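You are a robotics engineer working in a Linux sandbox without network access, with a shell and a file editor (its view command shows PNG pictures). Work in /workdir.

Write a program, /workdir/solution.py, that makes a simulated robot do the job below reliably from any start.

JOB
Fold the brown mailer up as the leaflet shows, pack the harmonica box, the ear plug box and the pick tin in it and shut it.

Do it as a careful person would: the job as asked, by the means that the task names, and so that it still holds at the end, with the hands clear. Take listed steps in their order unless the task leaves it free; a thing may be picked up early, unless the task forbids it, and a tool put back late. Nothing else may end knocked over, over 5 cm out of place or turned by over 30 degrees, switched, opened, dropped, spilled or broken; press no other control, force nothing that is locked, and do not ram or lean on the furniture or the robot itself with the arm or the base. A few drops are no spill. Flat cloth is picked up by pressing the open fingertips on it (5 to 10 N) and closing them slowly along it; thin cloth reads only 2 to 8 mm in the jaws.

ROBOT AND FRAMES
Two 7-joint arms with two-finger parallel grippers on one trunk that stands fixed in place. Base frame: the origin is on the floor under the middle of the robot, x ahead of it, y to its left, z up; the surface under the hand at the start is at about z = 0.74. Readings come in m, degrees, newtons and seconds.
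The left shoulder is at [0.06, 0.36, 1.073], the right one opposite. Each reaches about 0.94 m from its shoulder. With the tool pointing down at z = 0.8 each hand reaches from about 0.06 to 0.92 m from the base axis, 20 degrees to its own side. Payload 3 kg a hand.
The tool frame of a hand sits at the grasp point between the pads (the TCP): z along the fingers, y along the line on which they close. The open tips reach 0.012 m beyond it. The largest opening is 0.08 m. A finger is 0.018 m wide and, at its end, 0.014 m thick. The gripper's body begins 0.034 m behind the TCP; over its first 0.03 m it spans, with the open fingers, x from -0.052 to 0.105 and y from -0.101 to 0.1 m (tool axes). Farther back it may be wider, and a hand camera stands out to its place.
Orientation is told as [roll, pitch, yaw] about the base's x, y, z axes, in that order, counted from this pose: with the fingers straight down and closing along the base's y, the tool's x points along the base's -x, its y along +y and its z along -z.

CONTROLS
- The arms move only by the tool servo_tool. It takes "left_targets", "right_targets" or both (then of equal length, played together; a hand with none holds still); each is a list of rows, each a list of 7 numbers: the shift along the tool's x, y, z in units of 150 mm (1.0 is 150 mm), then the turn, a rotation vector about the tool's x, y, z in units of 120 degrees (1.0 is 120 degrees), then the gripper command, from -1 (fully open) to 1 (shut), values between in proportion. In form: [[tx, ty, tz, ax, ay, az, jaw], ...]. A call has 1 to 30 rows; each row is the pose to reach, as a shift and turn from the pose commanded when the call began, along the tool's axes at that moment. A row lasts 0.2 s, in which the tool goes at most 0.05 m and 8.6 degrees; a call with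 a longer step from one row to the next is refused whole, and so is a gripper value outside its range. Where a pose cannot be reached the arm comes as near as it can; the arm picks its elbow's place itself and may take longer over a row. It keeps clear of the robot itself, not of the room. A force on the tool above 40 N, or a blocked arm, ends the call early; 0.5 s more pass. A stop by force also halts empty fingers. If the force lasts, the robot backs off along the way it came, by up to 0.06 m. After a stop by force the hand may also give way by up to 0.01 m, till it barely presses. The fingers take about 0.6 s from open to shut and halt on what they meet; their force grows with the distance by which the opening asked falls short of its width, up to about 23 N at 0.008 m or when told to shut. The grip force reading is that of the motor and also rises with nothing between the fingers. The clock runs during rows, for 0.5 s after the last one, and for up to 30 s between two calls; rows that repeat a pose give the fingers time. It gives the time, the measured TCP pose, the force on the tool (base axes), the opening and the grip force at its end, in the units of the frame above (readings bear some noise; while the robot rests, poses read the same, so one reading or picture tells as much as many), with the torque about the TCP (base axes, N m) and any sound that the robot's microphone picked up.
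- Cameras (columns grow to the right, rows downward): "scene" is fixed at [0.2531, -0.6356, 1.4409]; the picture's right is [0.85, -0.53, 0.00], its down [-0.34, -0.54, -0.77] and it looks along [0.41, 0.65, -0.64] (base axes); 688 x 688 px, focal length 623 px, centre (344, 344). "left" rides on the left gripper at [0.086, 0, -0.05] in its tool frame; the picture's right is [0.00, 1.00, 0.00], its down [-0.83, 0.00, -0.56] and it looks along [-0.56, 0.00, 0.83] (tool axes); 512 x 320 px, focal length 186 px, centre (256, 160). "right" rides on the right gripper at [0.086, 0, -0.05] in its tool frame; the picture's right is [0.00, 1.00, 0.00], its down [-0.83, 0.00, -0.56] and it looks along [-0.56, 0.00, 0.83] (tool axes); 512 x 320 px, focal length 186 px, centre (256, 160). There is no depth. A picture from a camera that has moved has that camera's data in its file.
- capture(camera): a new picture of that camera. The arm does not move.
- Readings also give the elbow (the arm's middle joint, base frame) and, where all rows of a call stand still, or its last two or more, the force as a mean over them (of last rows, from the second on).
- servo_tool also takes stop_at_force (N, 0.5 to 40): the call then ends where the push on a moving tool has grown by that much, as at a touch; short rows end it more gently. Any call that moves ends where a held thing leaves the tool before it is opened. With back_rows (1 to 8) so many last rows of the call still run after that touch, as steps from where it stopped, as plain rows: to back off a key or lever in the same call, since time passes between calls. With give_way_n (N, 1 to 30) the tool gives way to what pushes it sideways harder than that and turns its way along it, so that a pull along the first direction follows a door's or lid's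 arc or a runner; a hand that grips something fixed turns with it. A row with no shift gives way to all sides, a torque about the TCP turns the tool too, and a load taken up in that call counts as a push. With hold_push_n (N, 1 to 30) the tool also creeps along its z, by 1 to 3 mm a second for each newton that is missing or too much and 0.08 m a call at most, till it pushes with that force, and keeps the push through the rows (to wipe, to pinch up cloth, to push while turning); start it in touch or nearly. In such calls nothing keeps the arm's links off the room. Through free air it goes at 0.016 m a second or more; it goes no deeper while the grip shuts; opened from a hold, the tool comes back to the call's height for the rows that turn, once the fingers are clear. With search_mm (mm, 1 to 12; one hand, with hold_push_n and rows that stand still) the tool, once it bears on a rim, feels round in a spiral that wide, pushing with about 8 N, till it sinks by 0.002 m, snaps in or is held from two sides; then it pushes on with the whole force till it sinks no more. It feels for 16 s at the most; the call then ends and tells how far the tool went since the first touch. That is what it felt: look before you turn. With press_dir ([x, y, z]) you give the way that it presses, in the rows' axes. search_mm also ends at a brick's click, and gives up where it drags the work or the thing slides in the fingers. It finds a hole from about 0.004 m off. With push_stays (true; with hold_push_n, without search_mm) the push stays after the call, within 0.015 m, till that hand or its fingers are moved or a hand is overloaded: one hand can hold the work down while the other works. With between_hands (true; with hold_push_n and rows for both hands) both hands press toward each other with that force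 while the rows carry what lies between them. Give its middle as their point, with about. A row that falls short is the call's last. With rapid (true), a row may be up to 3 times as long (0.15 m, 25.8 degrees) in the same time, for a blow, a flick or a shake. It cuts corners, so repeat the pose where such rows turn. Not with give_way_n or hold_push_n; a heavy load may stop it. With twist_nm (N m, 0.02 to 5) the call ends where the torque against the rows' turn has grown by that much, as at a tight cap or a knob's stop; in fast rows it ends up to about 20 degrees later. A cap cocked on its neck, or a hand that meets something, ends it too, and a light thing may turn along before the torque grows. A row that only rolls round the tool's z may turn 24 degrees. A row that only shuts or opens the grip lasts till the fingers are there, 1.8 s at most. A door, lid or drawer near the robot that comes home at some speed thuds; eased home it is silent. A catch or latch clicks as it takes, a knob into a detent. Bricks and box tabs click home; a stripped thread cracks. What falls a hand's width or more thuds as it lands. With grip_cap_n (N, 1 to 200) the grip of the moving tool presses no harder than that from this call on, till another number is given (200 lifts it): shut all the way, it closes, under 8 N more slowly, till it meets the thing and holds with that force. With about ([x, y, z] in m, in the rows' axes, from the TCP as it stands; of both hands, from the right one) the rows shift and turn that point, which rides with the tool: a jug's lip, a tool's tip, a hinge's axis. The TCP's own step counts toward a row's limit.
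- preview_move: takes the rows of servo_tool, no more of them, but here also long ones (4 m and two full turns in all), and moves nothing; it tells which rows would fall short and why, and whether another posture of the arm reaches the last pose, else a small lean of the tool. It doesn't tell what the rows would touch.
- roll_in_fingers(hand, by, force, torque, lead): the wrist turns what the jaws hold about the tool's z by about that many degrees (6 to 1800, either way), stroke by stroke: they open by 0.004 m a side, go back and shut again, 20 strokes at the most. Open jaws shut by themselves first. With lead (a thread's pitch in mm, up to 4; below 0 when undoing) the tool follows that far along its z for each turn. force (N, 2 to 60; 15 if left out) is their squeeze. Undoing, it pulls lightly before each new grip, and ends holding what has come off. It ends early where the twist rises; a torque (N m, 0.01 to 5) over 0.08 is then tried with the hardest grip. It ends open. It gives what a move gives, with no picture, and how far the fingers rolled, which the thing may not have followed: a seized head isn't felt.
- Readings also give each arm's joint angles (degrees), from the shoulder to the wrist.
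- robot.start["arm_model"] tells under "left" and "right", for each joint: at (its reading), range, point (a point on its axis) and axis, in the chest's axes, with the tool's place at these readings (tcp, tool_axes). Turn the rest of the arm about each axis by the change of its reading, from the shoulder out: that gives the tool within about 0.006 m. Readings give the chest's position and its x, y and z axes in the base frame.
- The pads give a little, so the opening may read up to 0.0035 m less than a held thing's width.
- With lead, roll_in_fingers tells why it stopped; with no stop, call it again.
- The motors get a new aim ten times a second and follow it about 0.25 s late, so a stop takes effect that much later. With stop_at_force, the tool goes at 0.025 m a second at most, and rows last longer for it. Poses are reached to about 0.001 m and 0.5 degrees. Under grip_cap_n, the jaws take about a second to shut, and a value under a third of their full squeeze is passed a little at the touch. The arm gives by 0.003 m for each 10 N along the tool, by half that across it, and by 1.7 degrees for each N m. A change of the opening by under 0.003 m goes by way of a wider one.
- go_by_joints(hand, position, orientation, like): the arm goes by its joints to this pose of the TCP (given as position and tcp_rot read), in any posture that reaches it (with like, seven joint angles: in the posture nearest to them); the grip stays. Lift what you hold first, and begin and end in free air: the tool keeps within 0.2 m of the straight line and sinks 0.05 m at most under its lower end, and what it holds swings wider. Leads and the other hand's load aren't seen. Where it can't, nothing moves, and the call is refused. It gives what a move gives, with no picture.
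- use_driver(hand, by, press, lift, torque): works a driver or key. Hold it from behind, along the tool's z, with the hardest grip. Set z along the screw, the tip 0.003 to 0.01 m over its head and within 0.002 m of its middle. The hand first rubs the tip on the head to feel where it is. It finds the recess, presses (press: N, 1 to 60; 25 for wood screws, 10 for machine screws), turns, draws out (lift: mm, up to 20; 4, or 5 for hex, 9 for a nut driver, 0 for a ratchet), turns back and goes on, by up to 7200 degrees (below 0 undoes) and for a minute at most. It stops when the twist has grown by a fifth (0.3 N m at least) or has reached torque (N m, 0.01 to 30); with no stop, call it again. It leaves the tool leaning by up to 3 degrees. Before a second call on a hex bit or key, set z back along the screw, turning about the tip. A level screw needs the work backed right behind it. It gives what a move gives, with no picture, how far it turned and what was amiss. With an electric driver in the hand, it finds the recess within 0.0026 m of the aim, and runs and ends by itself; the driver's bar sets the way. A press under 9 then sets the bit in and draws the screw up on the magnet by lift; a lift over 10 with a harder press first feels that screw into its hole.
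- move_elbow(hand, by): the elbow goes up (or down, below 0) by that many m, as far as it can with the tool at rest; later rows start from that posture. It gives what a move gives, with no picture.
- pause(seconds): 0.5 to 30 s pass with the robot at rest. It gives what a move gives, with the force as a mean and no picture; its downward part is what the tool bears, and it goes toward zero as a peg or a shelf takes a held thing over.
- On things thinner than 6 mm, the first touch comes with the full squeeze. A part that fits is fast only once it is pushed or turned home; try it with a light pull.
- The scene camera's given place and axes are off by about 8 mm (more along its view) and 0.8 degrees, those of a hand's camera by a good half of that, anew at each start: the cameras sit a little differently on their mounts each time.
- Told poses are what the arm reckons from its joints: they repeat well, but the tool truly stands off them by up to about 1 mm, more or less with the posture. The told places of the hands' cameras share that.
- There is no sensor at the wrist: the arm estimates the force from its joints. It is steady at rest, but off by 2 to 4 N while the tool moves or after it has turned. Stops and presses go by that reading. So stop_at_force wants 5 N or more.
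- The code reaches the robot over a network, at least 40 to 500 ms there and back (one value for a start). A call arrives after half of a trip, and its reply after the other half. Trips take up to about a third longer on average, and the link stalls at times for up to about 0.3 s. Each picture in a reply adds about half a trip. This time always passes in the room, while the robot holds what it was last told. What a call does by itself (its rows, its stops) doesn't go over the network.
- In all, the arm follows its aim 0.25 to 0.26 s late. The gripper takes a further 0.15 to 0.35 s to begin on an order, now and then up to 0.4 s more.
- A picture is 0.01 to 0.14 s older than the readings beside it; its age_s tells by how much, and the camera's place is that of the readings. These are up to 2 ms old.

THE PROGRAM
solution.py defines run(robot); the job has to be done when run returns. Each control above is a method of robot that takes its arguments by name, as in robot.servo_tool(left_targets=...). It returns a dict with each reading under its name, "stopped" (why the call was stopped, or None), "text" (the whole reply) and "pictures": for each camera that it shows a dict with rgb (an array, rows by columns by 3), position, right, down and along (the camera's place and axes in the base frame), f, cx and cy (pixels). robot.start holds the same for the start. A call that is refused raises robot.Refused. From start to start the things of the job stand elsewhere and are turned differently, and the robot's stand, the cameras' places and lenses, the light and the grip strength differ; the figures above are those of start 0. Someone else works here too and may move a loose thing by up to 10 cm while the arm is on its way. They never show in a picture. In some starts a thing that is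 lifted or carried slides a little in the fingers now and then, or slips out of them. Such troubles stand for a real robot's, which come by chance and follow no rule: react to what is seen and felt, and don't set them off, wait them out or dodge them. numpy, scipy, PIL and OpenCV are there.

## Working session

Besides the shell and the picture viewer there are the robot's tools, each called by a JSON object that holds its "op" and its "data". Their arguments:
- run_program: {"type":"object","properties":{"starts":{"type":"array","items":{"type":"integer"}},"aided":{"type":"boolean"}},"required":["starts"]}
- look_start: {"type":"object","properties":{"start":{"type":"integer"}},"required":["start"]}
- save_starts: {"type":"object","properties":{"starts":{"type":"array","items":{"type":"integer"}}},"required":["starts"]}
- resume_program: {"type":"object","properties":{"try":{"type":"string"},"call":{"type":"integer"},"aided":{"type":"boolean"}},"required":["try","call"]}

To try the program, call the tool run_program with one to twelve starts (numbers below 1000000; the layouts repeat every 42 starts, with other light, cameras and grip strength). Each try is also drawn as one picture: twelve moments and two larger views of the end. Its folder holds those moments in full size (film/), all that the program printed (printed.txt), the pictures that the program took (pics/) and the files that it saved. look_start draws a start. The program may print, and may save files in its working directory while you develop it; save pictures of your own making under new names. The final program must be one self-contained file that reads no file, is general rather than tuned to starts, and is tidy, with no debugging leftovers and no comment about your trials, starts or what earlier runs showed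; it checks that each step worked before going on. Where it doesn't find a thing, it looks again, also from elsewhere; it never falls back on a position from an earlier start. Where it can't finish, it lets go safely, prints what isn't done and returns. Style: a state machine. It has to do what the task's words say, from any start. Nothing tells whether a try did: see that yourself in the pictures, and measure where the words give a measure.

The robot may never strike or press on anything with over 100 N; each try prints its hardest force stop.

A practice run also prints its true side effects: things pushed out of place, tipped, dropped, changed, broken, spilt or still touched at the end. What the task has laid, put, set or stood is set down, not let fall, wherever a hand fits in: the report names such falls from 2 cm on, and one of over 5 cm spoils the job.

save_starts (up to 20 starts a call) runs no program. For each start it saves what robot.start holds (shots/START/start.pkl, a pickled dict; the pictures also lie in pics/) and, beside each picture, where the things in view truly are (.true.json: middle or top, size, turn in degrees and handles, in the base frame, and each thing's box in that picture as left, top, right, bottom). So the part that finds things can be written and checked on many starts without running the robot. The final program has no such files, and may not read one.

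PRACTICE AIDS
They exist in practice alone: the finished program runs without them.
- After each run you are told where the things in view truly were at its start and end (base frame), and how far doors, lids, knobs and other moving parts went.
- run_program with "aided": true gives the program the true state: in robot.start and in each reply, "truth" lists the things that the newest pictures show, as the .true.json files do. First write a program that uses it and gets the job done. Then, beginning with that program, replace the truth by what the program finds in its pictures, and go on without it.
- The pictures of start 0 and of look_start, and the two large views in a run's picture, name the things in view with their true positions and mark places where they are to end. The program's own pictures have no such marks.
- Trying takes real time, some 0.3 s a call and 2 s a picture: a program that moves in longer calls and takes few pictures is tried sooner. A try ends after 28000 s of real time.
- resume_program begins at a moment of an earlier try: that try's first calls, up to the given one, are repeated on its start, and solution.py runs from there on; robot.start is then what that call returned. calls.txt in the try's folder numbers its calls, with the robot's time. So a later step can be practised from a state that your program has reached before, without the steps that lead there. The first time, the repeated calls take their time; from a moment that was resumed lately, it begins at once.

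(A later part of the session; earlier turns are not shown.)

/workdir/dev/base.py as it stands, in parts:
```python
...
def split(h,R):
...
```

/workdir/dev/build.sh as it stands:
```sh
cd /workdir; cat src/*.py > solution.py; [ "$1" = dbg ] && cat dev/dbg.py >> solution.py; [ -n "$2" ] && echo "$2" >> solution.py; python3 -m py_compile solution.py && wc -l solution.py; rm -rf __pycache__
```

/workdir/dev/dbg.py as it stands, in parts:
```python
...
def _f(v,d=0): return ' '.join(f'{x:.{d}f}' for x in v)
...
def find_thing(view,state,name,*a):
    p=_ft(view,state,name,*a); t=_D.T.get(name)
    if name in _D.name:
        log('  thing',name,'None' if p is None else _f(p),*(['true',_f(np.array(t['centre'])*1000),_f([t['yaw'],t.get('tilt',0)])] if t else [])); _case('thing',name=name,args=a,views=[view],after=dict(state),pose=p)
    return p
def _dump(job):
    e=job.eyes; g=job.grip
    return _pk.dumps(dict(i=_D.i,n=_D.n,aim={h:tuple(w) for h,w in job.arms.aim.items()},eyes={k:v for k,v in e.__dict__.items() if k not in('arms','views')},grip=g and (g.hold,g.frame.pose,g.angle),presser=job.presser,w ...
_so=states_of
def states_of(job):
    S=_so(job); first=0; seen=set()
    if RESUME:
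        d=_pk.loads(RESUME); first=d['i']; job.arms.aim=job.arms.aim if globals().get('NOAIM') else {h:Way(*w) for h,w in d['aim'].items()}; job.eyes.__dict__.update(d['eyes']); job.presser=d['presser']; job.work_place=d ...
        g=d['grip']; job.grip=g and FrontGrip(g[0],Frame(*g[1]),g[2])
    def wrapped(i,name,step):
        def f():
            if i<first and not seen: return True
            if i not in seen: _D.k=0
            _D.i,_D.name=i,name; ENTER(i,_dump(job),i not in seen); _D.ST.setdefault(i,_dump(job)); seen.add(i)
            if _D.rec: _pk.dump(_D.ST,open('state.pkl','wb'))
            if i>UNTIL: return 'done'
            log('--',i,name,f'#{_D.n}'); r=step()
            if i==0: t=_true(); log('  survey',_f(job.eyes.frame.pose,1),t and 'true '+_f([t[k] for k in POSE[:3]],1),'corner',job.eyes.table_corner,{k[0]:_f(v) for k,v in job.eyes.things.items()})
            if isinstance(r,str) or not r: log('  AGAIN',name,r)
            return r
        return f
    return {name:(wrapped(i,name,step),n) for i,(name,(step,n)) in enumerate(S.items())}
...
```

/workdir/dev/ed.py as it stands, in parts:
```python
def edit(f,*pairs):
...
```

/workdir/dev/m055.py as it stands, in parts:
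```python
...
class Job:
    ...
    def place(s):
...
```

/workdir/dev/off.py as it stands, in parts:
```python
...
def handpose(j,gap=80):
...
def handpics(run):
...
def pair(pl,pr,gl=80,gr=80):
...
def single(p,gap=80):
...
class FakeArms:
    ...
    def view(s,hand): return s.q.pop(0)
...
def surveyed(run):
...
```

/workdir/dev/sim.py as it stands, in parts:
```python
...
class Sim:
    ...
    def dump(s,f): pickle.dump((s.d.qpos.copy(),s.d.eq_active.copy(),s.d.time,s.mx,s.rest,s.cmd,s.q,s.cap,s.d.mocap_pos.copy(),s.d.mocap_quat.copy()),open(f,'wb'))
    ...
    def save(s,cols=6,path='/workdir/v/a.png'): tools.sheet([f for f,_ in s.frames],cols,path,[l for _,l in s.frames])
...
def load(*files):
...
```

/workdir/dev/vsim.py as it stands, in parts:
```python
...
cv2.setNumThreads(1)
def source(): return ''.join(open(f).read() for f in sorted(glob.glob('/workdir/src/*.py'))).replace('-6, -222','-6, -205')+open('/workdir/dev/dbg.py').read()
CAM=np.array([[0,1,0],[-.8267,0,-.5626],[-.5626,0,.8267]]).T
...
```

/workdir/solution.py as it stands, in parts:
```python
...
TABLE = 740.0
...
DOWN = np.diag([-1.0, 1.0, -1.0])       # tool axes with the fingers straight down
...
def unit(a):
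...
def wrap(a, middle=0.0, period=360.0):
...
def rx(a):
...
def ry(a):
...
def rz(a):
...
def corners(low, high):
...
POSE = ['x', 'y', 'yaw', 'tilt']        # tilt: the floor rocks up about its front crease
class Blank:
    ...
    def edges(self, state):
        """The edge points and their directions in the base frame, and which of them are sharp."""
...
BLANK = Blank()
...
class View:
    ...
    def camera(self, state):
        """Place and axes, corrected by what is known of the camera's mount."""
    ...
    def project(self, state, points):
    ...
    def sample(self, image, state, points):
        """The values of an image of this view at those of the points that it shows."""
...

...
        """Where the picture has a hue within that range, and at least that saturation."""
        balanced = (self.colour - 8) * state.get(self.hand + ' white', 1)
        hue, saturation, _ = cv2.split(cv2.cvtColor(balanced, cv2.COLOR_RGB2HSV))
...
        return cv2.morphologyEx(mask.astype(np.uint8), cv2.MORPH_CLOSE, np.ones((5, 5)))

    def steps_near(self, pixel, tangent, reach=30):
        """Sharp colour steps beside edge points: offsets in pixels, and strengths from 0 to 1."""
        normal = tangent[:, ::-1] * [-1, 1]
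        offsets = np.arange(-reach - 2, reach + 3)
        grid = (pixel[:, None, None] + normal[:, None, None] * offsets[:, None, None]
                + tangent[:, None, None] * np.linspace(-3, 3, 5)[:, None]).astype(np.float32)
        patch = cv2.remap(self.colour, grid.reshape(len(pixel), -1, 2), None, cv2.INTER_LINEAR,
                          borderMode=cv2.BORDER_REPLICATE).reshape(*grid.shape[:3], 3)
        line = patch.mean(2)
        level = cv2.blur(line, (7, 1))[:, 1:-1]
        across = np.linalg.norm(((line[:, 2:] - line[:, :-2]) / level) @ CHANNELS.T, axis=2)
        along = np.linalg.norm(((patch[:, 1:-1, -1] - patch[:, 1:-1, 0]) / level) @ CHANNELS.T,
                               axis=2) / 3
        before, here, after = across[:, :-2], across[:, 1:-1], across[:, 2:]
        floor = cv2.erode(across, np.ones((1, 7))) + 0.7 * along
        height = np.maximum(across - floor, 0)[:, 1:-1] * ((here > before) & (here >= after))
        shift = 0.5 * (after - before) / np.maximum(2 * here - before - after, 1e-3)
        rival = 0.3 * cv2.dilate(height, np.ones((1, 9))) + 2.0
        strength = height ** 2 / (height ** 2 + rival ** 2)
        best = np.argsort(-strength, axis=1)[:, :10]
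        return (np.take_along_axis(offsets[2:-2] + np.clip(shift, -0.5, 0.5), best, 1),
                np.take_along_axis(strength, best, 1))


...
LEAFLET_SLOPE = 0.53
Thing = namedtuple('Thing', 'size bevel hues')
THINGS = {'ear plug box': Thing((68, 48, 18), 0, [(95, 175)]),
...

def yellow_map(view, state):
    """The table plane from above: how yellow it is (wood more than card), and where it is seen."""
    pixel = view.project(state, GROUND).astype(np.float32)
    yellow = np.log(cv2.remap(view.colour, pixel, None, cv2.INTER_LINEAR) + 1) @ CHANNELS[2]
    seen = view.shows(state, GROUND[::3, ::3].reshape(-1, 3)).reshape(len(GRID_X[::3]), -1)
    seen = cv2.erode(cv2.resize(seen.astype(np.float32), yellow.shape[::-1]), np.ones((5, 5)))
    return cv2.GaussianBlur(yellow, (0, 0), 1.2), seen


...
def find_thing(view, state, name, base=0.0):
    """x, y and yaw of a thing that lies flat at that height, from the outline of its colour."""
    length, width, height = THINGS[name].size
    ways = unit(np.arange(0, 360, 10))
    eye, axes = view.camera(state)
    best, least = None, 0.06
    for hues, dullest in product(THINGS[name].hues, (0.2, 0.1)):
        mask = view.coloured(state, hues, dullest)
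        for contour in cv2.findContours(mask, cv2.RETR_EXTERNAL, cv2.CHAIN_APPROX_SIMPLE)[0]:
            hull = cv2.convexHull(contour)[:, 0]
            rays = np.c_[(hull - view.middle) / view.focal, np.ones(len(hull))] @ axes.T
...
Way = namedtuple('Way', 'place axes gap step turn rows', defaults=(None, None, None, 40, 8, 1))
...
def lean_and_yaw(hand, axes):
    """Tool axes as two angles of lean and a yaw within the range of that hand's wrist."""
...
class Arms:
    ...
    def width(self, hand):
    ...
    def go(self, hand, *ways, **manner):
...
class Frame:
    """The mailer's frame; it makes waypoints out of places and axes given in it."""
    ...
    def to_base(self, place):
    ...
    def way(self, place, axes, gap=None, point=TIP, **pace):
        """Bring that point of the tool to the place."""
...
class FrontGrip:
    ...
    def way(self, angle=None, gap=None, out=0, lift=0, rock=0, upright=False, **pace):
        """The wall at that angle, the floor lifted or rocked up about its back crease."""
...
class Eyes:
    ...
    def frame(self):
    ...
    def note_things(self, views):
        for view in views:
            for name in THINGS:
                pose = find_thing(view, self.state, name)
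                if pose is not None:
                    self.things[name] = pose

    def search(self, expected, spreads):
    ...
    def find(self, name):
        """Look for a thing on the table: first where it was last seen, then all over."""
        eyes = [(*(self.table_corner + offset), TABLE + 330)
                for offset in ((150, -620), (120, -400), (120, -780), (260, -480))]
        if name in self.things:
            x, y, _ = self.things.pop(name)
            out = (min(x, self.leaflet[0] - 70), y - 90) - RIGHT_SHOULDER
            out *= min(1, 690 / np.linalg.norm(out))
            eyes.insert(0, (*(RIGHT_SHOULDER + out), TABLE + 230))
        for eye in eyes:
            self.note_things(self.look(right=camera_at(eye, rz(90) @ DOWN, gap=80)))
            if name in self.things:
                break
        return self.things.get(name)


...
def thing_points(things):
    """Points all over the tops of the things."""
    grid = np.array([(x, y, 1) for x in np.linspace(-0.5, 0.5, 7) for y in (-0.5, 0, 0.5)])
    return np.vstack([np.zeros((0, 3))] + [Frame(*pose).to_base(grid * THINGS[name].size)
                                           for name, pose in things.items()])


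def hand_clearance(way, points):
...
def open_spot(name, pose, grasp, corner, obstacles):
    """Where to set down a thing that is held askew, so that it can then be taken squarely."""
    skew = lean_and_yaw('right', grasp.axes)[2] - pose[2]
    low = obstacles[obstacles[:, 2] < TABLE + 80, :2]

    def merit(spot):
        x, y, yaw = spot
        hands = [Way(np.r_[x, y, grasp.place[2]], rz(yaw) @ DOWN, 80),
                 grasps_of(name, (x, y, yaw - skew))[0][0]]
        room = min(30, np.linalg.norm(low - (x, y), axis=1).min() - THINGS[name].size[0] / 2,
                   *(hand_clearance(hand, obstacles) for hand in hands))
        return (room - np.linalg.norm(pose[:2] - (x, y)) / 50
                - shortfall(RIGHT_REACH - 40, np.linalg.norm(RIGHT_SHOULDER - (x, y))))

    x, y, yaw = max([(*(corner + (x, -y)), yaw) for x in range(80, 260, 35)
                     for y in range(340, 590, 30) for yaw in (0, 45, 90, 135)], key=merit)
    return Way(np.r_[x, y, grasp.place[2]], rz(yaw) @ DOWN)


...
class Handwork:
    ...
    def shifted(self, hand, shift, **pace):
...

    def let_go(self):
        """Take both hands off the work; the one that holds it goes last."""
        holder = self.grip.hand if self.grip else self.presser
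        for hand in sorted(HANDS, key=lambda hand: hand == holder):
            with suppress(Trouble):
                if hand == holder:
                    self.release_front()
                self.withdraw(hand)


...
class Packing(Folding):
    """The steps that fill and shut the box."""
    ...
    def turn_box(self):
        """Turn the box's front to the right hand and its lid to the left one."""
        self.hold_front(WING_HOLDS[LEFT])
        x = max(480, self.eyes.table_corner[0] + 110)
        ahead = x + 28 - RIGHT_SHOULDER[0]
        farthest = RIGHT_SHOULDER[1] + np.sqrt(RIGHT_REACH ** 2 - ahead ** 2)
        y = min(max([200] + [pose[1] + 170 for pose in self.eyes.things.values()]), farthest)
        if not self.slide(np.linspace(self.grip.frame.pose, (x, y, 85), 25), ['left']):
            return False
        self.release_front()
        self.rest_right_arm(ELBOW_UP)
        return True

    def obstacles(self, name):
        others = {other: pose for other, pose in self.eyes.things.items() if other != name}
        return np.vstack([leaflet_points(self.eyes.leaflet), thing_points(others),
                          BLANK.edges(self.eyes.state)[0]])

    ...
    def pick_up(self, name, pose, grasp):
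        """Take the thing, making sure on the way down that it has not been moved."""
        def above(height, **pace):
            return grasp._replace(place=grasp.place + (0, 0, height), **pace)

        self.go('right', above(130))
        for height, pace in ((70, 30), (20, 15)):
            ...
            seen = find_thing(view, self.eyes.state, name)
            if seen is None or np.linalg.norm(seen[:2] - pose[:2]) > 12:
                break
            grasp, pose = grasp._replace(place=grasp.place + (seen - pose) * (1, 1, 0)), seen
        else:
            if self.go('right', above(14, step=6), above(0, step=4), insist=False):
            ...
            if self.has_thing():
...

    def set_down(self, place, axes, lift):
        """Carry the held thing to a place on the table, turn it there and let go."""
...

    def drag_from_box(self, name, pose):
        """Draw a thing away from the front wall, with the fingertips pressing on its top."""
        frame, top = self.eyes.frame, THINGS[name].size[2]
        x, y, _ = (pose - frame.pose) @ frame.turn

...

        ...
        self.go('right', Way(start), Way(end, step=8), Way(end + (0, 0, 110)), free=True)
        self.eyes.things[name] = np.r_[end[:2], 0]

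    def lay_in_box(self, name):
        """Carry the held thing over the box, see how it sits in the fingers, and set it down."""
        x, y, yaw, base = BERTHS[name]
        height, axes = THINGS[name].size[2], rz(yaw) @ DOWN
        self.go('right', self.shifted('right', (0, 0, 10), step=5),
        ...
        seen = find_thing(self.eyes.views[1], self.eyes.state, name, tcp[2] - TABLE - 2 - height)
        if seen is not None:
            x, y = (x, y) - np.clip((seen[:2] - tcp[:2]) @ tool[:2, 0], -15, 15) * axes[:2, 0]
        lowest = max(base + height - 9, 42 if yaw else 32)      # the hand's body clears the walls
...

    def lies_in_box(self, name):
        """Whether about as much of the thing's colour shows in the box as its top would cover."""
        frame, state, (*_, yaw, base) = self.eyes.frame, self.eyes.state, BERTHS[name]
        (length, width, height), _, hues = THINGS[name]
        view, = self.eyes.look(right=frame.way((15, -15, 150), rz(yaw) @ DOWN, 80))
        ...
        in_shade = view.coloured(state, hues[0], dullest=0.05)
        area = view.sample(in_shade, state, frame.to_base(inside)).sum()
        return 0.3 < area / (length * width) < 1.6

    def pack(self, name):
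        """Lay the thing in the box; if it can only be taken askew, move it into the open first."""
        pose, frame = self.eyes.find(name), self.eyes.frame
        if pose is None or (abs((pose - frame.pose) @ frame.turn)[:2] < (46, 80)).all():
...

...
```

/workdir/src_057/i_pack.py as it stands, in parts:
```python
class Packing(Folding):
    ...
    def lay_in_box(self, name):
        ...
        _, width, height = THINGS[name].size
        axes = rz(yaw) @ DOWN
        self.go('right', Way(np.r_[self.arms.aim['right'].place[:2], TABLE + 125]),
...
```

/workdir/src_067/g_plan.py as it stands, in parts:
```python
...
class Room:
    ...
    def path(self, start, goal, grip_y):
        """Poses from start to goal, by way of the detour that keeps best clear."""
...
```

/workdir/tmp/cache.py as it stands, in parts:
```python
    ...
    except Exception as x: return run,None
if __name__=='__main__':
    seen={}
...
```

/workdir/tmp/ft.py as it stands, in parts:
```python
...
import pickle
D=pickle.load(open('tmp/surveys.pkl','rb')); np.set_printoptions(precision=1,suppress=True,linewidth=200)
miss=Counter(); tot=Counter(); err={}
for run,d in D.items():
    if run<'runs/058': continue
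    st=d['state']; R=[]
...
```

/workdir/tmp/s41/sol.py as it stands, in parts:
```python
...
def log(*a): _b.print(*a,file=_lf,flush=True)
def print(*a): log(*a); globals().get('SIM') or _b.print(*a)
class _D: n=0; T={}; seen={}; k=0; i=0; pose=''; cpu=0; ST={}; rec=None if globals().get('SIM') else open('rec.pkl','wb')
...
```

View /workdir/tmp/v.png

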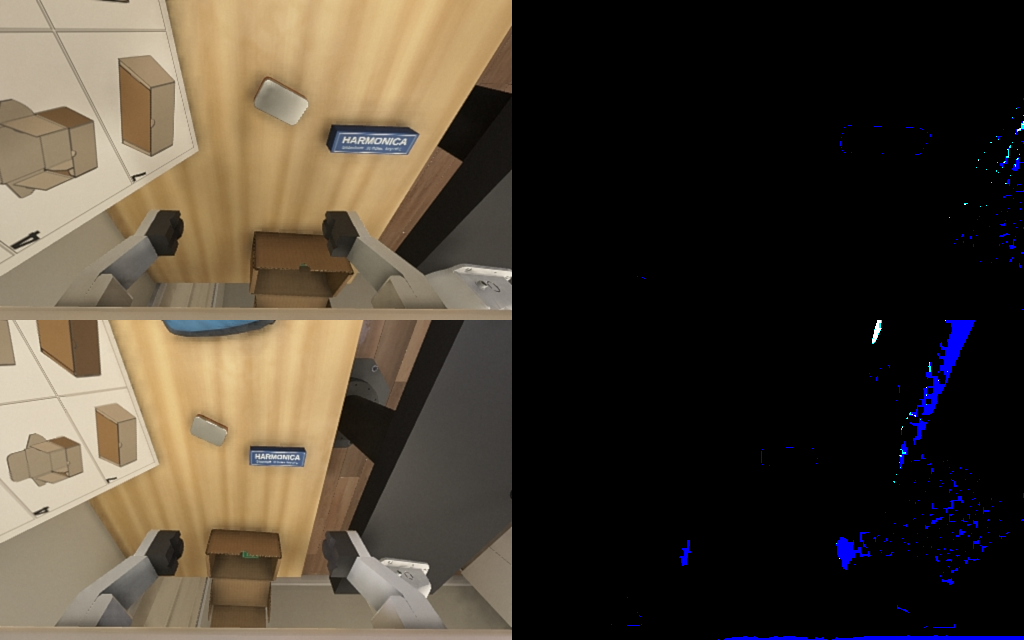

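```bash
cd /workdir && cat dev/res.sh; cat dev/drop.txt; cat dev/ed.py; cat > tmp/q.py <<'EOF'
from off import *
run='runs/067_start240'; e=surveyed(run); st=e.state
v=single(run+'/pics/301_right.png'); h,s,val=cv2.split(cv2.cvtColor((v.colour-8)*st['right white'],cv2.COLOR_RGB2HSV))
np.set_printoptions(precision=2,linewidth=200,suppress=True)
print(s[102,250:315:3]); print(h[102,250:315:3].round()); print(val[102,250:315:3].round()); print('wood',np.percentile(s[130:220,220:320],[0,5,50,100]),'leaflet',s[100,100],'finger',s[270,130],val[270,130],'pad',s[230,165],val[230,165])
n=0
for l in open(run+'/calls.txt'):
    n+='capture' in l
    if 'capture' in l and os.path.basename(handpics(run)[n-1])[:3] in ('283','299','301'): print(l.strip(),handpics(run)[n-1])
EOF
dev/py tmp/q.py; grep -n "THINGS\[\|\.things\|find_thing\|thing_corners\|thing_points\|grasps_of\|choose_grasp\|open_spot" src/*.py | cut -c1-60
```

```text
# res.sh RUN STATE UNTIL : debug build that resumes at that state; prints the call number
cd /workdir; sh dev/build.sh dbg "UNTIL=$3" >/dev/null
python3 - "$1" "$2" <<'E'
import pickle,sys,re
b=pickle.load(open(f'/workdir/runs/{sys.argv[1]}/state.pkl','rb'))[int(sys.argv[2])]
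open('/workdir/solution.py','a').write(f'RESUME={b!r}\n'); print('call',pickle.loads(b)['n'])
E
_lay=Packing.lay_in_box
def _dlay(self,name):
    if name not in DROP: return _lay(self,name)
    x,y,yaw=DROP.pop(name)
    self.go('right', self.shifted('right',(0,0,105)), self.eyes.frame.way((x,y,115), rz(yaw)@DOWN, step=30), free=True)
    self.go('right', Way(gap=80,rows=4)); self.go('right', self.eyes.frame.way((4,0,115),DOWN), free=True); self.eyes.locate()
    t=_D.T.get(name); log('  DROPPED',name,_f((np.array(t['centre'])*1000-self.eyes.frame.origin)@self.eyes.frame.turn),'yaw',t['yaw'],'tilt',t.get('tilt'))
Packing.lay_in_box=_dlay
_lib=Packing.lies_in_box
def _dlib(self,name):
    r=_lib(self,name); t=_D.T.get(name); log('  IN BOX',name,r,_f((np.array(t['centre'])*1000-self.eyes.frame.origin)@self.eyes.frame.turn),'yaw',t['yaw'],'tilt',t.get('tilt')); return r
Packing.lies_in_box=_dlib
def edit(f,*pairs):
    p='/workdir/src/'+[x for x in __import__('os').listdir('/workdir/src') if x.startswith(f)][0] if '/' not in f else f; s=open(p).read()
    for a,b in zip(pairs[::2],pairs[1::2]):
        if isinstance(a,tuple):
            assert s.count(a[0])==1,('start',a[0],s.count(a[0])); i=s.index(a[0]); j=s.index(a[1],i+1) if a[1] else len(s); s=s[:i]+b+s[j:]
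        else:
            assert s.count(a)==1,(a,s.count(a)); s=s.replace(a,b)
    open(p,'w').write(s)
[0.48 0.4  0.16 0.16 0.16 0.17 0.16 0.16 0.16 0.15 0.15 0.15 0.15 0.15 0.15 0.14 0.14 0.14 0.13 0.16 0.38 0.39]
[32. 32. 32. 32. 29. 30. 30. 32. 33. 31. 30. 32. 32. 30. 32. 29. 30. 30. 29. 28. 33. 32.]
[149. 138. 140. 133. 126. 125. 127. 132. 136. 141. 146. 151. 156. 163. 168. 175. 187. 198. 207. 209. 178. 186.]
wood [0.39 0.41 0.45 0.52] leaflet 0.16083878 finger 0.08253854 101.90672 pad 0.26675892 52.725273
240 610.2 s capture runs/067_start240/pics/283_right.png
255 634.6 s capture runs/067_start240/pics/299_right.png
257 637.5 s capture runs/067_start240/pics/301_right.png
src/d_search.py:72:def thing_corners(name, pose, base=0.0):
src/d_search.py:73:    (length, width, height), bevel, _ = T
src/d_search.py:79:def find_thing(view, state, name, base=0.
src/d_search.py:81:    length, width, height = THINGS[name].
src/d_search.py:85:    for hues, dullest in product(THINGS[n
src/d_search.py:99:                pixel = view.project(stat
src/f_eyes.py:17:        self.views, self.things = [], {}
src/f_eyes.py:62:                pose = find_thing(view, sel
src/f_eyes.py:64:                    self.things[name] = pos
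src/f_eyes.py:115:        if name in self.things:
src/f_eyes.py:116:            x, y, _ = self.things.pop(name
src/f_eyes.py:122:            if name in self.things:
src/f_eyes.py:124:        return self.things.get(name)
src/g_plan.py:20:def thing_points(things):
src/g_plan.py:23:    return np.vstack([np.zeros((0, 3))] + [
src/g_plan.py:38:        self.obstacles = np.vstack([leaflet
src/g_plan.py:86:def grasps_of(name, pose):
src/g_plan.py:91:    length, width, height = THINGS[name].si
src/g_plan.py:107:def choose_grasp(name, pose, obstacles):
src/g_plan.py:108:    return max(grasps_of(name, pose), key=
src/g_plan.py:111:def open_spot(name, pose, grasp, corner, o
src/g_plan.py:119:                 grasps_of(name, (x, y, ya
src/g_plan.py:120:        room = min(30, np.linalg.norm(low 
src/i_pack.py:14:        y = min(max([200] + [pose[1] + 170 
src/i_pack.py:22:        others = {other: pose for other, po
src/i_pack.py:23:        return np.vstack([leaflet_points(se
src/i_pack.py:37:            seen = find_thing(view, self.ey
src/i_pack.py:62:        frame, top = self.eyes.frame, THING
src/i_pack.py:73:        self.eyes.things[name] = np.r_[end[
src/i_pack.py:78:        height, axes = THINGS[name].size[2]
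src/i_pack.py:86:        seen = find_thing(self.eyes.views[1
src/i_pack.py:98:        (length, width, height), _, hues = 
src/i_pack.py:111:        grasp, square = choose_grasp(name,
src/i_pack.py:117:        if square and self.arms.width('rig
src/i_pack.py:120:        spot = open_spot(name, pose, self.
src/i_pack.py:122:        self.eyes.things[name] = np.r_[spo
```

```bash
cd /workdir && cat > tmp/e.py <<'EOF'
from ed import edit
edit('c_', ('    def coloured(self', '    def steps_near'), '''    def hsv(self, state):
        balanced = (self.colour - 8) * state.get(self.hand + ' white', 1)
        return cv2.split(cv2.cvtColor(balanced, cv2.COLOR_RGB2HSV))

    def coloured(self, state, hues, dullest):
        """Where the picture has a hue within that range, and at least that saturation."""
        hue, saturation, _ = self.hsv(state)
        mask = (wrap(hue, 120) > hues[0]) & (wrap(hue, 120) < hues[1]) & (saturation > dullest)
        return cv2.morphologyEx(mask.astype(np.uint8), cv2.MORPH_CLOSE, np.ones((5, 5)))

    def pale(self, state, richest):
        """Where the picture has at most that saturation, and is not dark."""
        _, saturation, value = self.hsv(state)
        mask = (saturation < richest) & (value > 0.4 * np.median(value))
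        return cv2.morphologyEx(mask.astype(np.uint8), cv2.MORPH_OPEN, np.ones((5, 5)))

''')
edit('d_', ("Thing = namedtuple(", "def yellow_map"), '''Thing = namedtuple('Thing', 'size bevel hues bare_bottom')
THINGS = {'ear plug box': Thing((68, 48, 18), 0, [(95, 175)], False),
          'pick tin': Thing((61, 37, 17), 4, [(-15, 12), (-15, 14)], True),
          'harmonica box': Thing((106, 32, 22), 0, [(205, 255), (212, 255), (215, 255)], False)}
Lying = namedtuple('Lying', 'pose size')    # x, y and yaw; length, width and height as it lies


''', ('def thing_corners', None), '''def patches(mask):
    """The convex outlines of a mask's larger patches."""
    contours = cv2.findContours(mask, cv2.RETR_EXTERNAL, cv2.CHAIN_APPROX_SIMPLE)[0]
    hulls = [cv2.convexHull(contour)[:, 0] for contour in contours]
    return [hull for hull in hulls if cv2.contourArea(hull) > 150]


def fit_outline(view, state, hull, thing, order, base):
    """Fit a thing, with its sides in that order, to an outline: the error, and how it lies."""
    size = np.array(thing.size)[order]
    eye, axes = view.camera(state)
    rays = np.c_[(hull - view.middle) / view.focal, np.ones(len(hull))] @ axes.T
    top = eye + rays * (TABLE + base + 0.7 * size[2] - eye[2]) / np.minimum(rays[:, 2:], -0.1)
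    middle, sides, angle = cv2.minAreaRect(top[:, :2].astype(np.float32))
    if not (0.7 < max(sides) / size.max() < 1.8 and min(sides) > 0.7 * size[1]):
        return np.inf, None
    halves = (np.array(thing.size) / 2 - np.eye(3)[:2] * thing.bevel)[:, order]
    shape = np.vstack([corners(-half, half) for half in halves])
    ways = unit(np.arange(0, 360, 10))
    extent = (hull @ ways).max(0)

    def misfit(pose):
        points = shape @ rz(pose[2]).T + (pose[0], pose[1], TABLE + base + size[2] / 2)
        gaps = (view.project(state, points) @ ways).max(0) - extent
        return gaps - np.clip(gaps.mean(), 0, 2.5)      # colour ends short of the edge

    fit = min((least_squares(misfit, [*middle, angle + turn], method='lm') for turn in (0, 90)),
              key=lambda fit: fit.cost)
    return np.sqrt(np.mean(fit.fun ** 2) / cv2.contourArea(hull)), Lying(fit.x, size)


def find_thing(view, state, name, base=0.0):
    """How a thing lies at that height, by its colour's outline; flat, unless it is clearly not."""
    thing = THINGS[name]
    looks = [[view.coloured(state, *colour) for colour in product(thing.hues, (0.2, 0.1))]]
    if thing.bare_bottom:
        looks.append([view.pale(state, richest) for richest in (0.24, 0.32)])
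    for masks in looks:
        best, least = None, 0.06
        for hull in [hull for mask in masks for hull in patches(mask)]:
            for order, handicap in (([0, 1, 2], 1), ([0, 2, 1], 2), ([1, 2, 0], 2)):
                error, lying = fit_outline(view, state, hull, thing, order, base)
                if error * handicap < least:
                    best, least = lying, error * handicap
        if best:
            return best
    return None


''')
edit('f_', '''                pose = find_thing(view, self.state, name)
                if pose is not None:
                    self.things[name] = pose
''','''                lying = find_thing(view, self.state, name)
                if lying:
                    self.things[name] = lying
''', 'self.things.pop(name)', 'self.things.pop(name).pose')
edit('g_', '''[Frame(*pose).to_base(grid * THINGS[name].size)
                                           for name, pose in things.items()])''','''[Frame(*pose).to_base(grid * size)
                                           for pose, size in things.values()])''',
 'def grasps_of(name, pose):','def grasps_of(pose, size):','length, width, height = THINGS[name].size','length, width, height = size',
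 'def choose_grasp(name, pose, obstacles):','def choose_grasp(lying, obstacles):','max(grasps_of(name, pose), key','max(grasps_of(*lying), key',
 'def open_spot(name, pose, grasp,','def open_spot(lying, grasp,',
 '''    skew = lean_and_yaw('right', grasp.axes)[2] - pose[2]
''','''    pose, size = lying
    skew = lean_and_yaw('right', grasp.axes)[2] - pose[2]
''','grasps_of(name, (x, y, yaw - skew))','grasps_of((x, y, yaw - skew), size)','THINGS[name].size[0] / 2','size[0] / 2')
edit('i_', 'for pose in self.eyes.things.values()]','for pose, _ in self.eyes.things.values()]',
 '{other: pose for other, pose in','{other: lying for other, lying in',
 '''            if seen is None or np.linalg.norm(seen[:2] - pose[:2]) > 12:
                break
            grasp, pose = grasp._replace(place=grasp.place + (seen - pose) * (1, 1, 0)), seen
''','''            if seen is None or np.linalg.norm(seen.pose[:2] - pose[:2]) > 12:
                break
            grasp = grasp._replace(place=grasp.place + (seen.pose - pose) * (1, 1, 0))
            pose = seen.pose
''',
 '    def drag_from_box(self, name, pose):','''    def tip_over(self, height, grasp, obstacles):
        """Lay a thing flat that stands on edge: astride it, push toward the side with more room."""
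        push = (grasp.gap / 2 + 0.4 * height) * grasp.axes[:, 1] * (1, 1, 0)
        end = max((grasp._replace(place=grasp.place + side * push, step=4) for side in (1, -1)),
                  key=lambda way: hand_clearance(way, obstacles))
        self.go('right', grasp._replace(place=grasp.place + (0, 0, 100)), free=True)
        self.go('right', grasp._replace(step=10), end, insist=False)
        self.go('right', self.shifted('right', (0, 0, 100)), free=True)

    def drag_from_box(self, name, lying):''',
 '''        frame, top = self.eyes.frame, THINGS[name].size[2]
        x, y, _ = (pose - frame.pose) @ frame.turn''','''        frame, top = self.eyes.frame, lying.size[2]
        x, y, _ = (lying.pose - frame.pose) @ frame.turn''',
 'self.eyes.things[name] = np.r_[end[:2], 0]','self.eyes.things[name] = lying._replace(pose=np.r_[end[:2], 0])',
 'def lay_in_box(self, name):','def lay_in_box(self, name, height):',
 'height, axes = THINGS[name].size[2], rz(yaw) @ DOWN','axes = rz(yaw) @ DOWN',
 '''        if seen is not None:
            x, y = (x, y) - np.clip((seen[:2] - tcp[:2])''','''        if seen:
            x, y = (x, y) - np.clip((seen.pose[:2] - tcp[:2])''',
 '(length, width, height), _, hues = THINGS[name]','(length, width, height), _, hues, bare_bottom = THINGS[name]',
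 '''        area = view.sample(in_shade''','''        if bare_bottom:
            in_shade |= view.pale(state, 0.32)
        area = view.sample(in_shade''',
 ('        pose, frame = self.eyes.find(name)','    def let_go'), '''        lying, frame = self.eyes.find(name), self.eyes.frame
        if lying is None or (abs((lying.pose - frame.pose) @ frame.turn)[:2] < (46, 80)).all():
            return self.lies_in_box(name)
        obstacles, (_, width, height) = self.obstacles(name), lying.size
        grasp, square = choose_grasp(lying, obstacles)
        if hand_clearance(grasp, BLANK.edges(self.eyes.state)[0]) < 5:
            self.drag_from_box(name, lying)
        elif height > 1.6 * width:
            self.tip_over(height, grasp, obstacles)
        elif self.pick_up(name, lying.pose, grasp):
            if square and self.arms.width('right') < width + 3:
                self.lay_in_box(name, height)
                return self.lies_in_box(name)
            spot = open_spot(lying, self.grasp, self.eyes.table_corner, obstacles)
            self.set_down(*spot[:2], lift=32)
            self.eyes.things[name] = lying._replace(pose=np.r_[spot.place[:2], 0])
        return False

''')
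edit('/workdir/dev/dbg.py', "'None' if p is None else _f(p)", "'None' if p is None else _f([*p.pose,*p.size])", "pose=p)", "pose=p and tuple(p))", "{k[0]:_f(v) for", "{k[0]:_f(v.pose) for",
 "eyes={k:v for k,v in e.__dict__.items() if k not in('arms','views')}", "eyes={**{k:v for k,v in e.__dict__.items() if k not in('arms','views')},'things':{k:v.pose for k,v in e.things.items()}}",
 "job.presser=d['presser'];", "job.eyes.things={k:Lying(v,np.array(THINGS[k].size)) for k,v in job.eyes.things.items()}; job.presser=d['presser'];")
EOF
dev/py tmp/e.py; sh dev/build.sh; awk 'length>100' solution.py
cat > tmp/ft2.py <<'EOF'
from off import *
import pickle, time, multiprocessing as mp
D=pickle.load(open('tmp/surveys.pkl','rb')); np.set_printoptions(precision=3,suppress=True,linewidth=200)
def errs(v,st,name,masks):
    th=THINGS[name]; H=[h for m in masks for h in patches(m)]
    return [min([fit_outline(v,st,h,th,o,0) for h in H]+[(np.inf,None)],key=lambda x:x[0]) for o in ([0,1,2],[0,2,1],[1,2,0])]
def one(run):
    st=D[run]['state']; out=[]; P=handpics(run); V=[(v,'survey') for v in pair(P[0],P[1])]
    for p in P[-50:]:
        if 'right' in os.path.basename(p):
            tcp,T,_=handpose(json.load(open(p[:-4]+'.json')))
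            if T[2,2]<-0.9 and tcp[1]<110: V.append((single(p),os.path.basename(p)[:3]))
    for v,tag in V:
        tcp=v.hands[v.hand][0]
        for name,th in THINGS.items():
            e=errs(v,st,name,[v.coloured(st,*c) for c in product(th.hues,(0.2,0.1))]); b=min(e,key=lambda x:x[0])
            if b[0]<0.06: out.append((name,run[5:],tag,[x[0] for x in e],np.linalg.norm(b[1].pose[:2]-tcp[:2]),tcp[2]))
        e=errs(v,st,'pick tin',[v.pale(st,r) for r in (0.24,0.32)]); b=min(e,key=lambda x:x[0])
        if b[0]<0.06: out.append(('pale',run[5:],tag,[x[0] for x in e],b[1].pose[:2]-D[run]['corner'],tcp[2]))
    return out
if __name__=='__main__':
    R=sum(mp.Pool().map(one,[r for r in D if r>'runs/058' and not r.endswith('t41')]),[]); pickle.dump(R,open('tmp/ft2.pkl','wb'))
    for name in THINGS:
        A=[r for r in R if r[0]==name and (r[2]=='survey' or r[4]<60)]; A.sort(key=lambda r:min(r[3][1:])/r[3][0]); print(name,len(A),'flat err pct',np.percentile([r[3][0] for r in A],[50,90,99]))
        for r in A[:5]: print('   ',r[1],r[2],np.array(r[3]),round(r[5]))
    A=[r for r in R if r[0]=='pale' and min(np.array(r[3])*(1,2,2))<0.06]; print('pale',len(A),sum(r[2]=='survey' for r in A))
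    for r in sorted(A,key=lambda r:r[3][0])[:8]: print('   ',r[1],r[2],np.array(r[3]),r[4].round(),round(r[5]))
EOF
time dev/py tmp/ft2.py
```

```text
1754 solution.py
ear plug box 232 flat err pct [0.014 0.028 0.043]
    061_start202 survey [0.035 0.031 0.1  ] 1051
    061_start192 survey [0.05  0.051 0.114] 1051
    059_start185 survey [0.031 0.033 0.101] 1031
    059_start179 survey [0.022 0.026 0.081] 1050
    058_start128 survey [0.042 0.055 0.121] 1051
pick tin 260 flat err pct [0.028 0.043 0.051]
    058_start158 survey [0.042 0.03  0.165] 1051
    058_start133 survey [0.027 0.021 0.144] 1031
    059_start181 survey [0.047 0.043 0.174] 1050
    061_start205 survey [0.03  0.028 0.141] 1031
    066_start237 survey [0.033 0.032 0.174] 1031
harmonica box 217 flat err pct [0.014 0.025 0.042]
    059_start186 survey [0.022 0.015 0.316] 1031
    058_start156 survey [0.028 0.024 0.324] 1051
    066_start215 survey [0.032 0.028 0.252] 1051
    058_start131 survey [0.025 0.022 0.251] 1050
    059_start176 survey [0.019 0.018 0.344] 1051
pale 9 1
    066_start215 315 [0.035 0.112 0.358] [ 567. -369.] 830
    066_start241 281 [0.037 0.109 0.168] [ -33. -194.] 921
    058_start158 288 [0.046 0.11  0.405] [ 402. -465.] 777
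    058_start132 survey [0.047 0.064 0.078] [ -34. -254.] 1051
    059_start176 266 [0.048 0.189 0.556] [ -15. -330.] 781
    058_start132 257 [0.052 0.152 0.478] [ -23. -323.] 778
    058_start131 317 [0.055 0.114 0.343] [ 579. -369.] 830
    066_start219 334 [0.057 0.094 0.097] [  92. -175.] 1022
real	1m40.953s
user	2m53.120s
sys	0m17.890s
```

```bash
cd /workdir && cat > tmp/e.py <<'EOF'
from ed import edit
edit('f_', '''    def note_things(self, views):''','''    def on_table(self, place):
        x, y = place - self.table_corner
        behind_leaflet = place[0] > self.leaflet[0] + 10 and place[1] < self.leaflet[1]
        return 0 < x < 530 and y < 0 and not behind_leaflet

    def note_things(self, views):''', '                if lying:\n','                if lying and self.on_table(lying.pose[:2]):\n')
EOF
dev/py tmp/e.py; cat > dev/craft.py <<'EOF'
"""craft.py RUN STATE CALL x y yaw : resume blob for a packing state of a run made without logs"""
from off import *
import pickle
run,i,n='runs/'+sys.argv[1],int(sys.argv[2]),int(sys.argv[3]); e=surveyed(run)
d=pickle.loads(pickle.load(open('runs/061_start206/state.pkl','rb'))[i]); d['n']=n
st=d['eyes']['state']; st.update({k:v for k,v in e.state.items() if 'camera' in k or 'white' in k or 'mount' in k}); st.update(zip(POSE,map(float,sys.argv[4:7])))
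d['eyes'].update(table_corner=e.table_corner,leaflet=e.leaflet,things={k:v.pose for k,v in e.things.items()})
open('solution.py','a').write(f'RESUME={pickle.dumps(d)!r}\nNOAIM=1\n')
EOF
sh dev/build.sh dbg UNTIL=23; dev/py dev/craft.py 067_start240 22 255 482 199 85
```

```text
1849 solution.py
```

{"op": "resume_program", "data": {"try": "067_start240", "call": 255, "aided": true}}

```text
start 240: the program ran to its end; ended at 691 s after 32 calls; force stops 0; side effects: none; picture: runs/068_start240/film.png
truly, at the start (base frame, m): brown mailer middle [0.476, 0.12, 0.741], turned -16.0 degrees; harmonica box middle [0.409, -0.076, 0.751], turned 178.0 degrees; brown mailer inside top [0.477, 0.124, 0.743], turned -16.0 degrees; ear plug box middle [0.368, -0.175, 0.749], turned 64.0 degrees; pick tin middle [0.564, -0.108, 0.748], turned -69.0 degrees; mailer leaflet middle [0.746, -0.263, 0.873], turned -89.0 degrees; brown mailer right lid wing middle [0.622, 0.253, 0.741], turned to 0.0 degrees (shut 90.0, open 0.0); folded blue baby shirt middle [0.495, -0.345, 0.77], turned -89.0 degrees; folded grey baby shirt middle [0.503, -0.342, 0.75], turned -91.0 degrees; brown mailer lid middle [0.523, 0.283, 0.741], turned to -0.0 degrees (shut 90.0, open 0.0); brown mailer right back ear middle [0.602, 0.171, 0.741], turned to 0.0 degrees (shut 90.0, open 0.0); brown mailer tuck flap middle [0.545, 0.36, 0.741], turned to -0.0 degrees (shut 90.0, open 0.0); brown mailer back wall middle [0.5, 0.202, 0.741], turned to -0.0 degrees (shut 90.0, open 0.0); brown mailer right front ear middle [0.556, 0.01, 0.741], turned to -0.0 degrees (shut 90.0, open 0.0); brown mailer right outer wall middle [0.596, 0.085, 0.741], turned to -0.0 degrees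 (shut 90.0, open 0.0); brown mailer right wall top middle [0.635, 0.074, 0.741], turned to 0.0 degrees (shut 90.0, open 0.0)
truly, at the end (base frame, m): brown mailer middle [0.482, 0.199, 0.741], turned -5.0 degrees; harmonica box middle [0.482, 0.191, 0.772], turned 175.0 degrees; brown mailer inside top [0.483, 0.203, 0.743], turned -5.0 degrees; ear plug box middle [0.463, 0.205, 0.752], turned 85.0 degrees; pick tin middle [0.51, 0.197, 0.751], turned 85.0 degrees; brown mailer right lid wing middle [0.566, 0.284, 0.853], turned to 94.2 degrees (shut 90.0, open 0.0); brown mailer right wall top middle [0.567, 0.191, 0.815], turned to 81.8 degrees (shut 90.0, open 0.0); brown mailer lid middle [0.492, 0.299, 0.827], turned to -69.4 degrees (shut 90.0, open 0.0); brown mailer left lid wing middle [0.416, 0.297, 0.853], turned to 93.8 degrees (shut 90.0, open 0.0); brown mailer back wall middle [0.487, 0.251, 0.778], turned to 85.4 degrees (shut 90.0, open 0.0); brown mailer left wall top middle [0.398, 0.207, 0.815], turned to 82.3 degrees (shut 90.0, open 0.0); brown mailer tuck flap middle [0.496, 0.347, 0.873], turned to 69.4 degrees (shut 90.0, open 0.0); brown mailer right inner wall middle [0.564, 0.192, 0.78], turned to 97.6 degrees (shut 90.0, open 0.0); brown mailer front wall middle [0.478, 0.148, 0.778], turned to 85.8 degrees (shut 90.0, open 0.0); brown mailer right back ear middle [0.57, 0.221, 0.778], turned to 89.4 degrees (shut 90.0, open 0.0); brown mailer right outer wall middle [0.571, 0.191, 0.778], turned to 89.6 degrees (shut 90.0, open 0.0)
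truly, parts that move: brown mailer right lid wing turns from 90 (shut) to 0 (open) degrees: 0 at the start, -1.5 to 160.9 on the way, 94.2 at the end; brown mailer lid turns from 90 (shut) to 0 (open) degrees: -0 at the start, -113.7 to 8.8 on the way, -69.4 at the end; brown mailer right back ear turns from 90 (shut) to 0 (open) degrees: 0 at the start, -37.6 to 135.9 on the way, 89.4 at the end; brown mailer tuck flap turns from 90 (shut) to 0 (open) degrees: -0 at the start, -0 to 119.4 on the way, 69.4 at the end; brown mailer back wall turns from 90 (shut) to 0 (open) degrees: -0 at the start, -0 to 150.8 on the way, 85.4 at the end; brown mailer right front ear turns from 90 (shut) to 0 (open) degrees: -0 at the start, -0 to 147.7 on the way, 89.4 at the end; brown mailer right outer wall turns from 90 (shut) to 0 (open) degrees: -0 at the start, -3.1 to 90.3 on the way, 89.6 at the end; brown mailer right wall top turns from 90 (shut) to 0 (open) degrees: 0 at the start, -1.4 to 94.1 on the way, 81.8 at the end
The mailer is folded, packed and shut.
```

```bash
cd /workdir; grep -E "thing|--|AGAIN" runs/068_start240/log.txt | cut -c1-120; cat > tmp/q.py <<'EOF'
from off import *
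import pickle
run='runs/068_start240'; st=surveyed('runs/067_start240').state
def checks(run):
    V=[]
    for p in handpics(run)[-45:]:
        if 'right' in os.path.basename(p):
            tcp,T,_=handpose(json.load(open(p[:-4]+'.json')))
            if abs(tcp[2]-TABLE-162)<3 and T[2,2]<-0.995 and tcp[1]>150 and abs(lean_and_yaw('right',T)[2]-85)<8: V.append((p,tcp,lean_and_yaw('right',T)[2]))
    return V
def areas(st,p,tcp,yaw):
    o=tcp-rz(yaw)@(15,-15,0); fr=Frame(o[0],o[1],yaw); v=single(p)
    pts=fr.to_base(np.array([(x,y,20) for x in range(-46,47,2) for y in range(-80,81,2)]))
    g=cv2.dilate(v.coloured(st,(95,175),0.05),np.ones((5,5)))
    return [round(4*int(v.sample(m,st,pts).sum())/61/37,2) for r in (0.32,0.4) for m in (v.pale(st,r),v.pale(st,r)&~g)]
c=checks(run)[-1]; print('positive',areas(st,*c)); v=single(c[0]); h,s,val=v.hsv(st); print(np.median(val))
Image.fromarray(np.hstack([v.rgb,np.uint8(np.dstack([np.clip(s*400,0,255)]*3))])).save('tmp/v.png')
D=pickle.load(open('tmp/surveys.pkl','rb')); A=np.array([areas(d['state'],*checks(r)[0]) for r,d in D.items() if checks(r) and r>'runs/058']); print('negative',np.sort(A,0)[-3:].T.tolist())
EOF
dev/py tmp/q.py
```

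```text
-- 22 pack the pick tin #0
  thing pick tin 532 -125 155 61 37 17 true 533 -126 748 -27 180
  thing pick tin 534 -125 154 61 37 17 true 533 -126 748 -27 180
  thing pick tin 537 -126 155 61 37 17 true 533 -126 748 -27 180
  thing pick tin 511 200 85 61 37 17 true 511 196 852 84 176
-- 23 pack the harmonica box #16
  thing harmonica box 409 -76 179 106 32 22 true 409 -76 751 178 0
  thing harmonica box 406 -75 178 106 32 22 true 409 -76 751 178 0
  thing harmonica box 406 -74 178 106 32 22 true 409 -76 751 178 0
  thing harmonica box 482 194 175 106 32 22 true 484 192 854 175 0
positive [1.44, 0.94, 2.35, 1.0]
118.803566
negative [[0.91, 0.92, 0.92], [0.03, 0.04, 0.04], [1.51, 1.51, 1.53], [0.03, 0.04, 0.05]]
```

View /workdir/tmp/v.png

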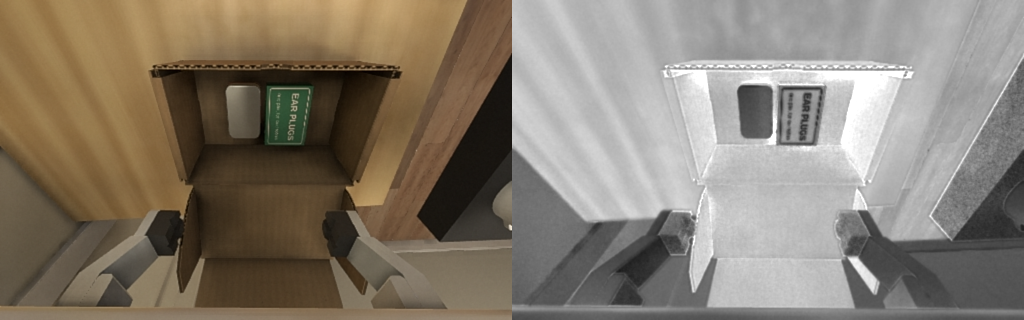

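```bash
cd /workdir && cat > tmp/e.py <<'EOF'
from ed import edit
edit('c_', '''        """Where the picture has at most that saturation, and is not dark."""
        _, saturation, value = self.hsv(state)
        mask = (saturation < richest) & (value > 0.4 * np.median(value))
''','''        """Where the picture has at most that saturation, and is neither dark nor green or blue."""
        _, saturation, value = self.hsv(state)
        printed = self.coloured(state, (80, 260), 0.1)
        mask = (saturation < richest) & (value > 0.35 * np.median(value)) & (printed == 0)
''')
edit('i_','view.pale(state, 0.32)','view.pale(state, 0.38)')
EOF
dev/py tmp/e.py; sed -i 's/(0.32,0.4) for m in (v.pale(st,r),v.pale(st,r)&~g)/(0.32,0.38,0.44) for m in (v.pale(st,r),)/' tmp/q.py; dev/py tmp/q.py
cat > dev/edge.txt <<'EOF'
_pack=Packing.pack; _todo=set(STAGE)
def _dpack(self,name):
    if name in _todo:
        _todo.remove(name); ly=self.eyes.find(name); (x,y,yaw),(l,w,h)=ly; fr=Frame(x,y,0)
        if name!='harmonica box':
            A=rz(wrap(yaw+90,45,180)); a0,a1=A@ry(-22)@DOWN,A@ry(52)@DOWN
            self.go('right',fr.way((0,0,120),a0,80),fr.way((0,0,30),a0),fr.way((0,0,7),a0,step=4),Way(gap=0,rows=3)); self.go('right',fr.way((0,0,70),a0,step=10),fr.way((0,0,70),a1),fr.way((0,0,w/2+3),a1,step=4),Way(gap=80,rows=4),fr.way((0,0,130),a1,step=10),free=True)
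        else:
            A=rz(wrap(yaw,45,180)); a0,a1=A@DOWN,A@rx(62)@DOWN
            self.go('right',fr.way((0,0,120),a0,60),fr.way((0,0,30),a0),fr.way((0,0,12),a0,step=4),Way(gap=0,rows=3)); self.go('right',fr.way((0,0,120),a0,step=10),fr.way((0,0,120),a1),fr.way((0,0,82),a1),Way(gap=40,rows=4),fr.way(A@(0,-50,100),a1),free=True)
        self.eyes.find(name); t=_D.T.get(name); log('  STAGED',name,t['centre'],t.get('tilt'))
    return _pack(self,name)
Packing.pack=_dpack
EOF
sh dev/res.sh 061_start206 21 23; (echo "STAGE=list(THINGS)"; cat dev/edge.txt) >> solution.py; dev/py -c "
from off import *
print((ry(-22)@DOWN)@(86,0,-50),(ry(52)@DOWN)@(86,0,-50))"
```

```text
positive [0.95, 1.01, 1.08]
118.803566
negative [[0.04, 0.04, 0.05], [0.04, 0.04, 0.05], [0.38, 0.54, 0.59]]
call 210
[-98.46814116   0.          14.14302569] [-13.5463492    0.          98.55199858]
```

```bash
cd /workdir && sed -i 's/view.pale(state, 0.38)/view.pale(state, 0.34)/' src/i_pack.py && sh dev/res.sh 061_start206 21 23; (echo "STAGE=list(THINGS)"; cat dev/edge.txt) >> solution.py
```

```text
call 210
```

{"op": "resume_program", "data": {"try": "061_start206", "call": 210, "aided": true}}

```text
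start 206: the program ran to its end; ended at 666 s after 43 calls; force stops 0; side effects: none; picture: runs/069_start206/film.png
truly, at the start (base frame, m): brown mailer middle [0.49, 0.21, 0.741], turned -66.0 degrees; harmonica box middle [0.436, -0.121, 0.751], turned 168.0 degrees; brown mailer inside top [0.494, 0.212, 0.743], turned -66.0 degrees; ear plug box middle [0.364, -0.041, 0.749], turned -80.0 degrees; pick tin middle [0.53, -0.071, 0.748], turned -101.0 degrees; mailer leaflet middle [0.749, -0.225, 0.873], turned -90.0 degrees; folded blue baby shirt middle [0.495, -0.295, 0.77], turned -89.0 degrees; brown mailer right inner wall middle [0.574, 0.024, 0.741], turned to 0.0 degrees (shut 90.0, open 0.0); folded grey baby shirt middle [0.503, -0.292, 0.75], turned -91.0 degrees; brown mailer left back ear middle [0.523, 0.342, 0.741], turned to 0.0 degrees (shut 90.0, open 0.0); brown mailer left outer wall middle [0.439, 0.324, 0.741], turned to -0.0 degrees (shut 90.0, open 0.0); brown mailer left wall top middle [0.422, 0.36, 0.741], turned to 0.0 degrees (shut 90.0, open 0.0); brown mailer right wall top middle [0.558, 0.06, 0.741], turned to 0.0 degrees (shut 90.0, open 0.0); brown mailer back wall middle [0.568, 0.245, 0.741], turned to -0.0 degrees (shut 90.0, open 0.0); brown mailer left inner wall middle [0.406, 0.396, 0.741], turned to 0.0 degrees (shut 90.0, open 0.0); brown mailer left front ear middle [0.37, 0.273, 0.741], turned to -0.0 degrees (shut 90.0, open 0.0)
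truly, at the end (base frame, m): brown mailer middle [0.479, 0.2, 0.741], turned -5.0 degrees; harmonica box middle [0.436, -0.121, 0.751], turned 168.0 degrees; brown mailer inside top [0.48, 0.204, 0.743], turned -5.0 degrees; ear plug box middle [0.46, 0.207, 0.752], turned -94.0 degrees; pick tin middle [0.332, 0.009, 0.758], turned -76.0 degrees; brown mailer tuck flap middle [0.493, 0.349, 0.872], turned to 69.5 degrees (shut 90.0, open 0.0); brown mailer left wall top middle [0.395, 0.208, 0.815], turned to 81.9 degrees (shut 90.0, open 0.0); brown mailer front wall middle [0.475, 0.15, 0.778], turned to 86.7 degrees (shut 90.0, open 0.0); brown mailer right lid wing middle [0.565, 0.286, 0.852], turned to 89.1 degrees (shut 90.0, open 0.0); brown mailer lid middle [0.488, 0.301, 0.827], turned to -69.7 degrees (shut 90.0, open 0.0); brown mailer left outer wall middle [0.391, 0.208, 0.778], turned to 89.6 degrees (shut 90.0, open 0.0); brown mailer left lid wing middle [0.412, 0.299, 0.852], turned to 93.3 degrees (shut 90.0, open 0.0); brown mailer left back ear middle [0.397, 0.238, 0.778], turned to 89.4 degrees (shut 90.0, open 0.0); folded blue baby shirt middle [0.495, -0.295, 0.77], turned -89.0 degrees; brown mailer right wall top middle [0.564, 0.193, 0.815], turned to 81.0 degrees (shut 90.0, open 0.0); brown mailer right front ear middle [0.562, 0.164, 0.778], turned to 89.4 degrees (shut 90.0, open 0.0)
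truly, parts that move: brown mailer right inner wall turns from 90 (shut) to 0 (open) degrees: 0 at the start, 0 to 98.3 on the way, 98.3 at the end; brown mailer left back ear turns from 90 (shut) to 0 (open) degrees: 0 at the start, 0 to 89.4 on the way, 89.4 at the end; brown mailer left outer wall turns from 90 (shut) to 0 (open) degrees: -0 at the start, -0 to 89.6 on the way, 89.6 at the end; brown mailer left wall top turns from 90 (shut) to 0 (open) degrees: 0 at the start, 0 to 81.9 on the way, 81.9 at the end; brown mailer right wall top turns from 90 (shut) to 0 (open) degrees: 0 at the start, 0 to 81 on the way, 81 at the end; brown mailer back wall turns from 90 (shut) to 0 (open) degrees: -0 at the start, -0 to 85.1 on the way, 85.1 at the end; brown mailer left inner wall turns from 90 (shut) to 0 (open) degrees: 0 at the start, 0 to 97.5 on the way, 97.5 at the end; brown mailer left front ear turns from 90 (shut) to 0 (open) degrees: -0 at the start, -0 to 89.4 on the way, 89.4 at the end
Stopped at "pack the pick tin": a hand is blocked.
Not done: pack the pick tin, pack the harmonica box, bring the lid over, tuck the flap in, press the lid shut, take the hands away
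```

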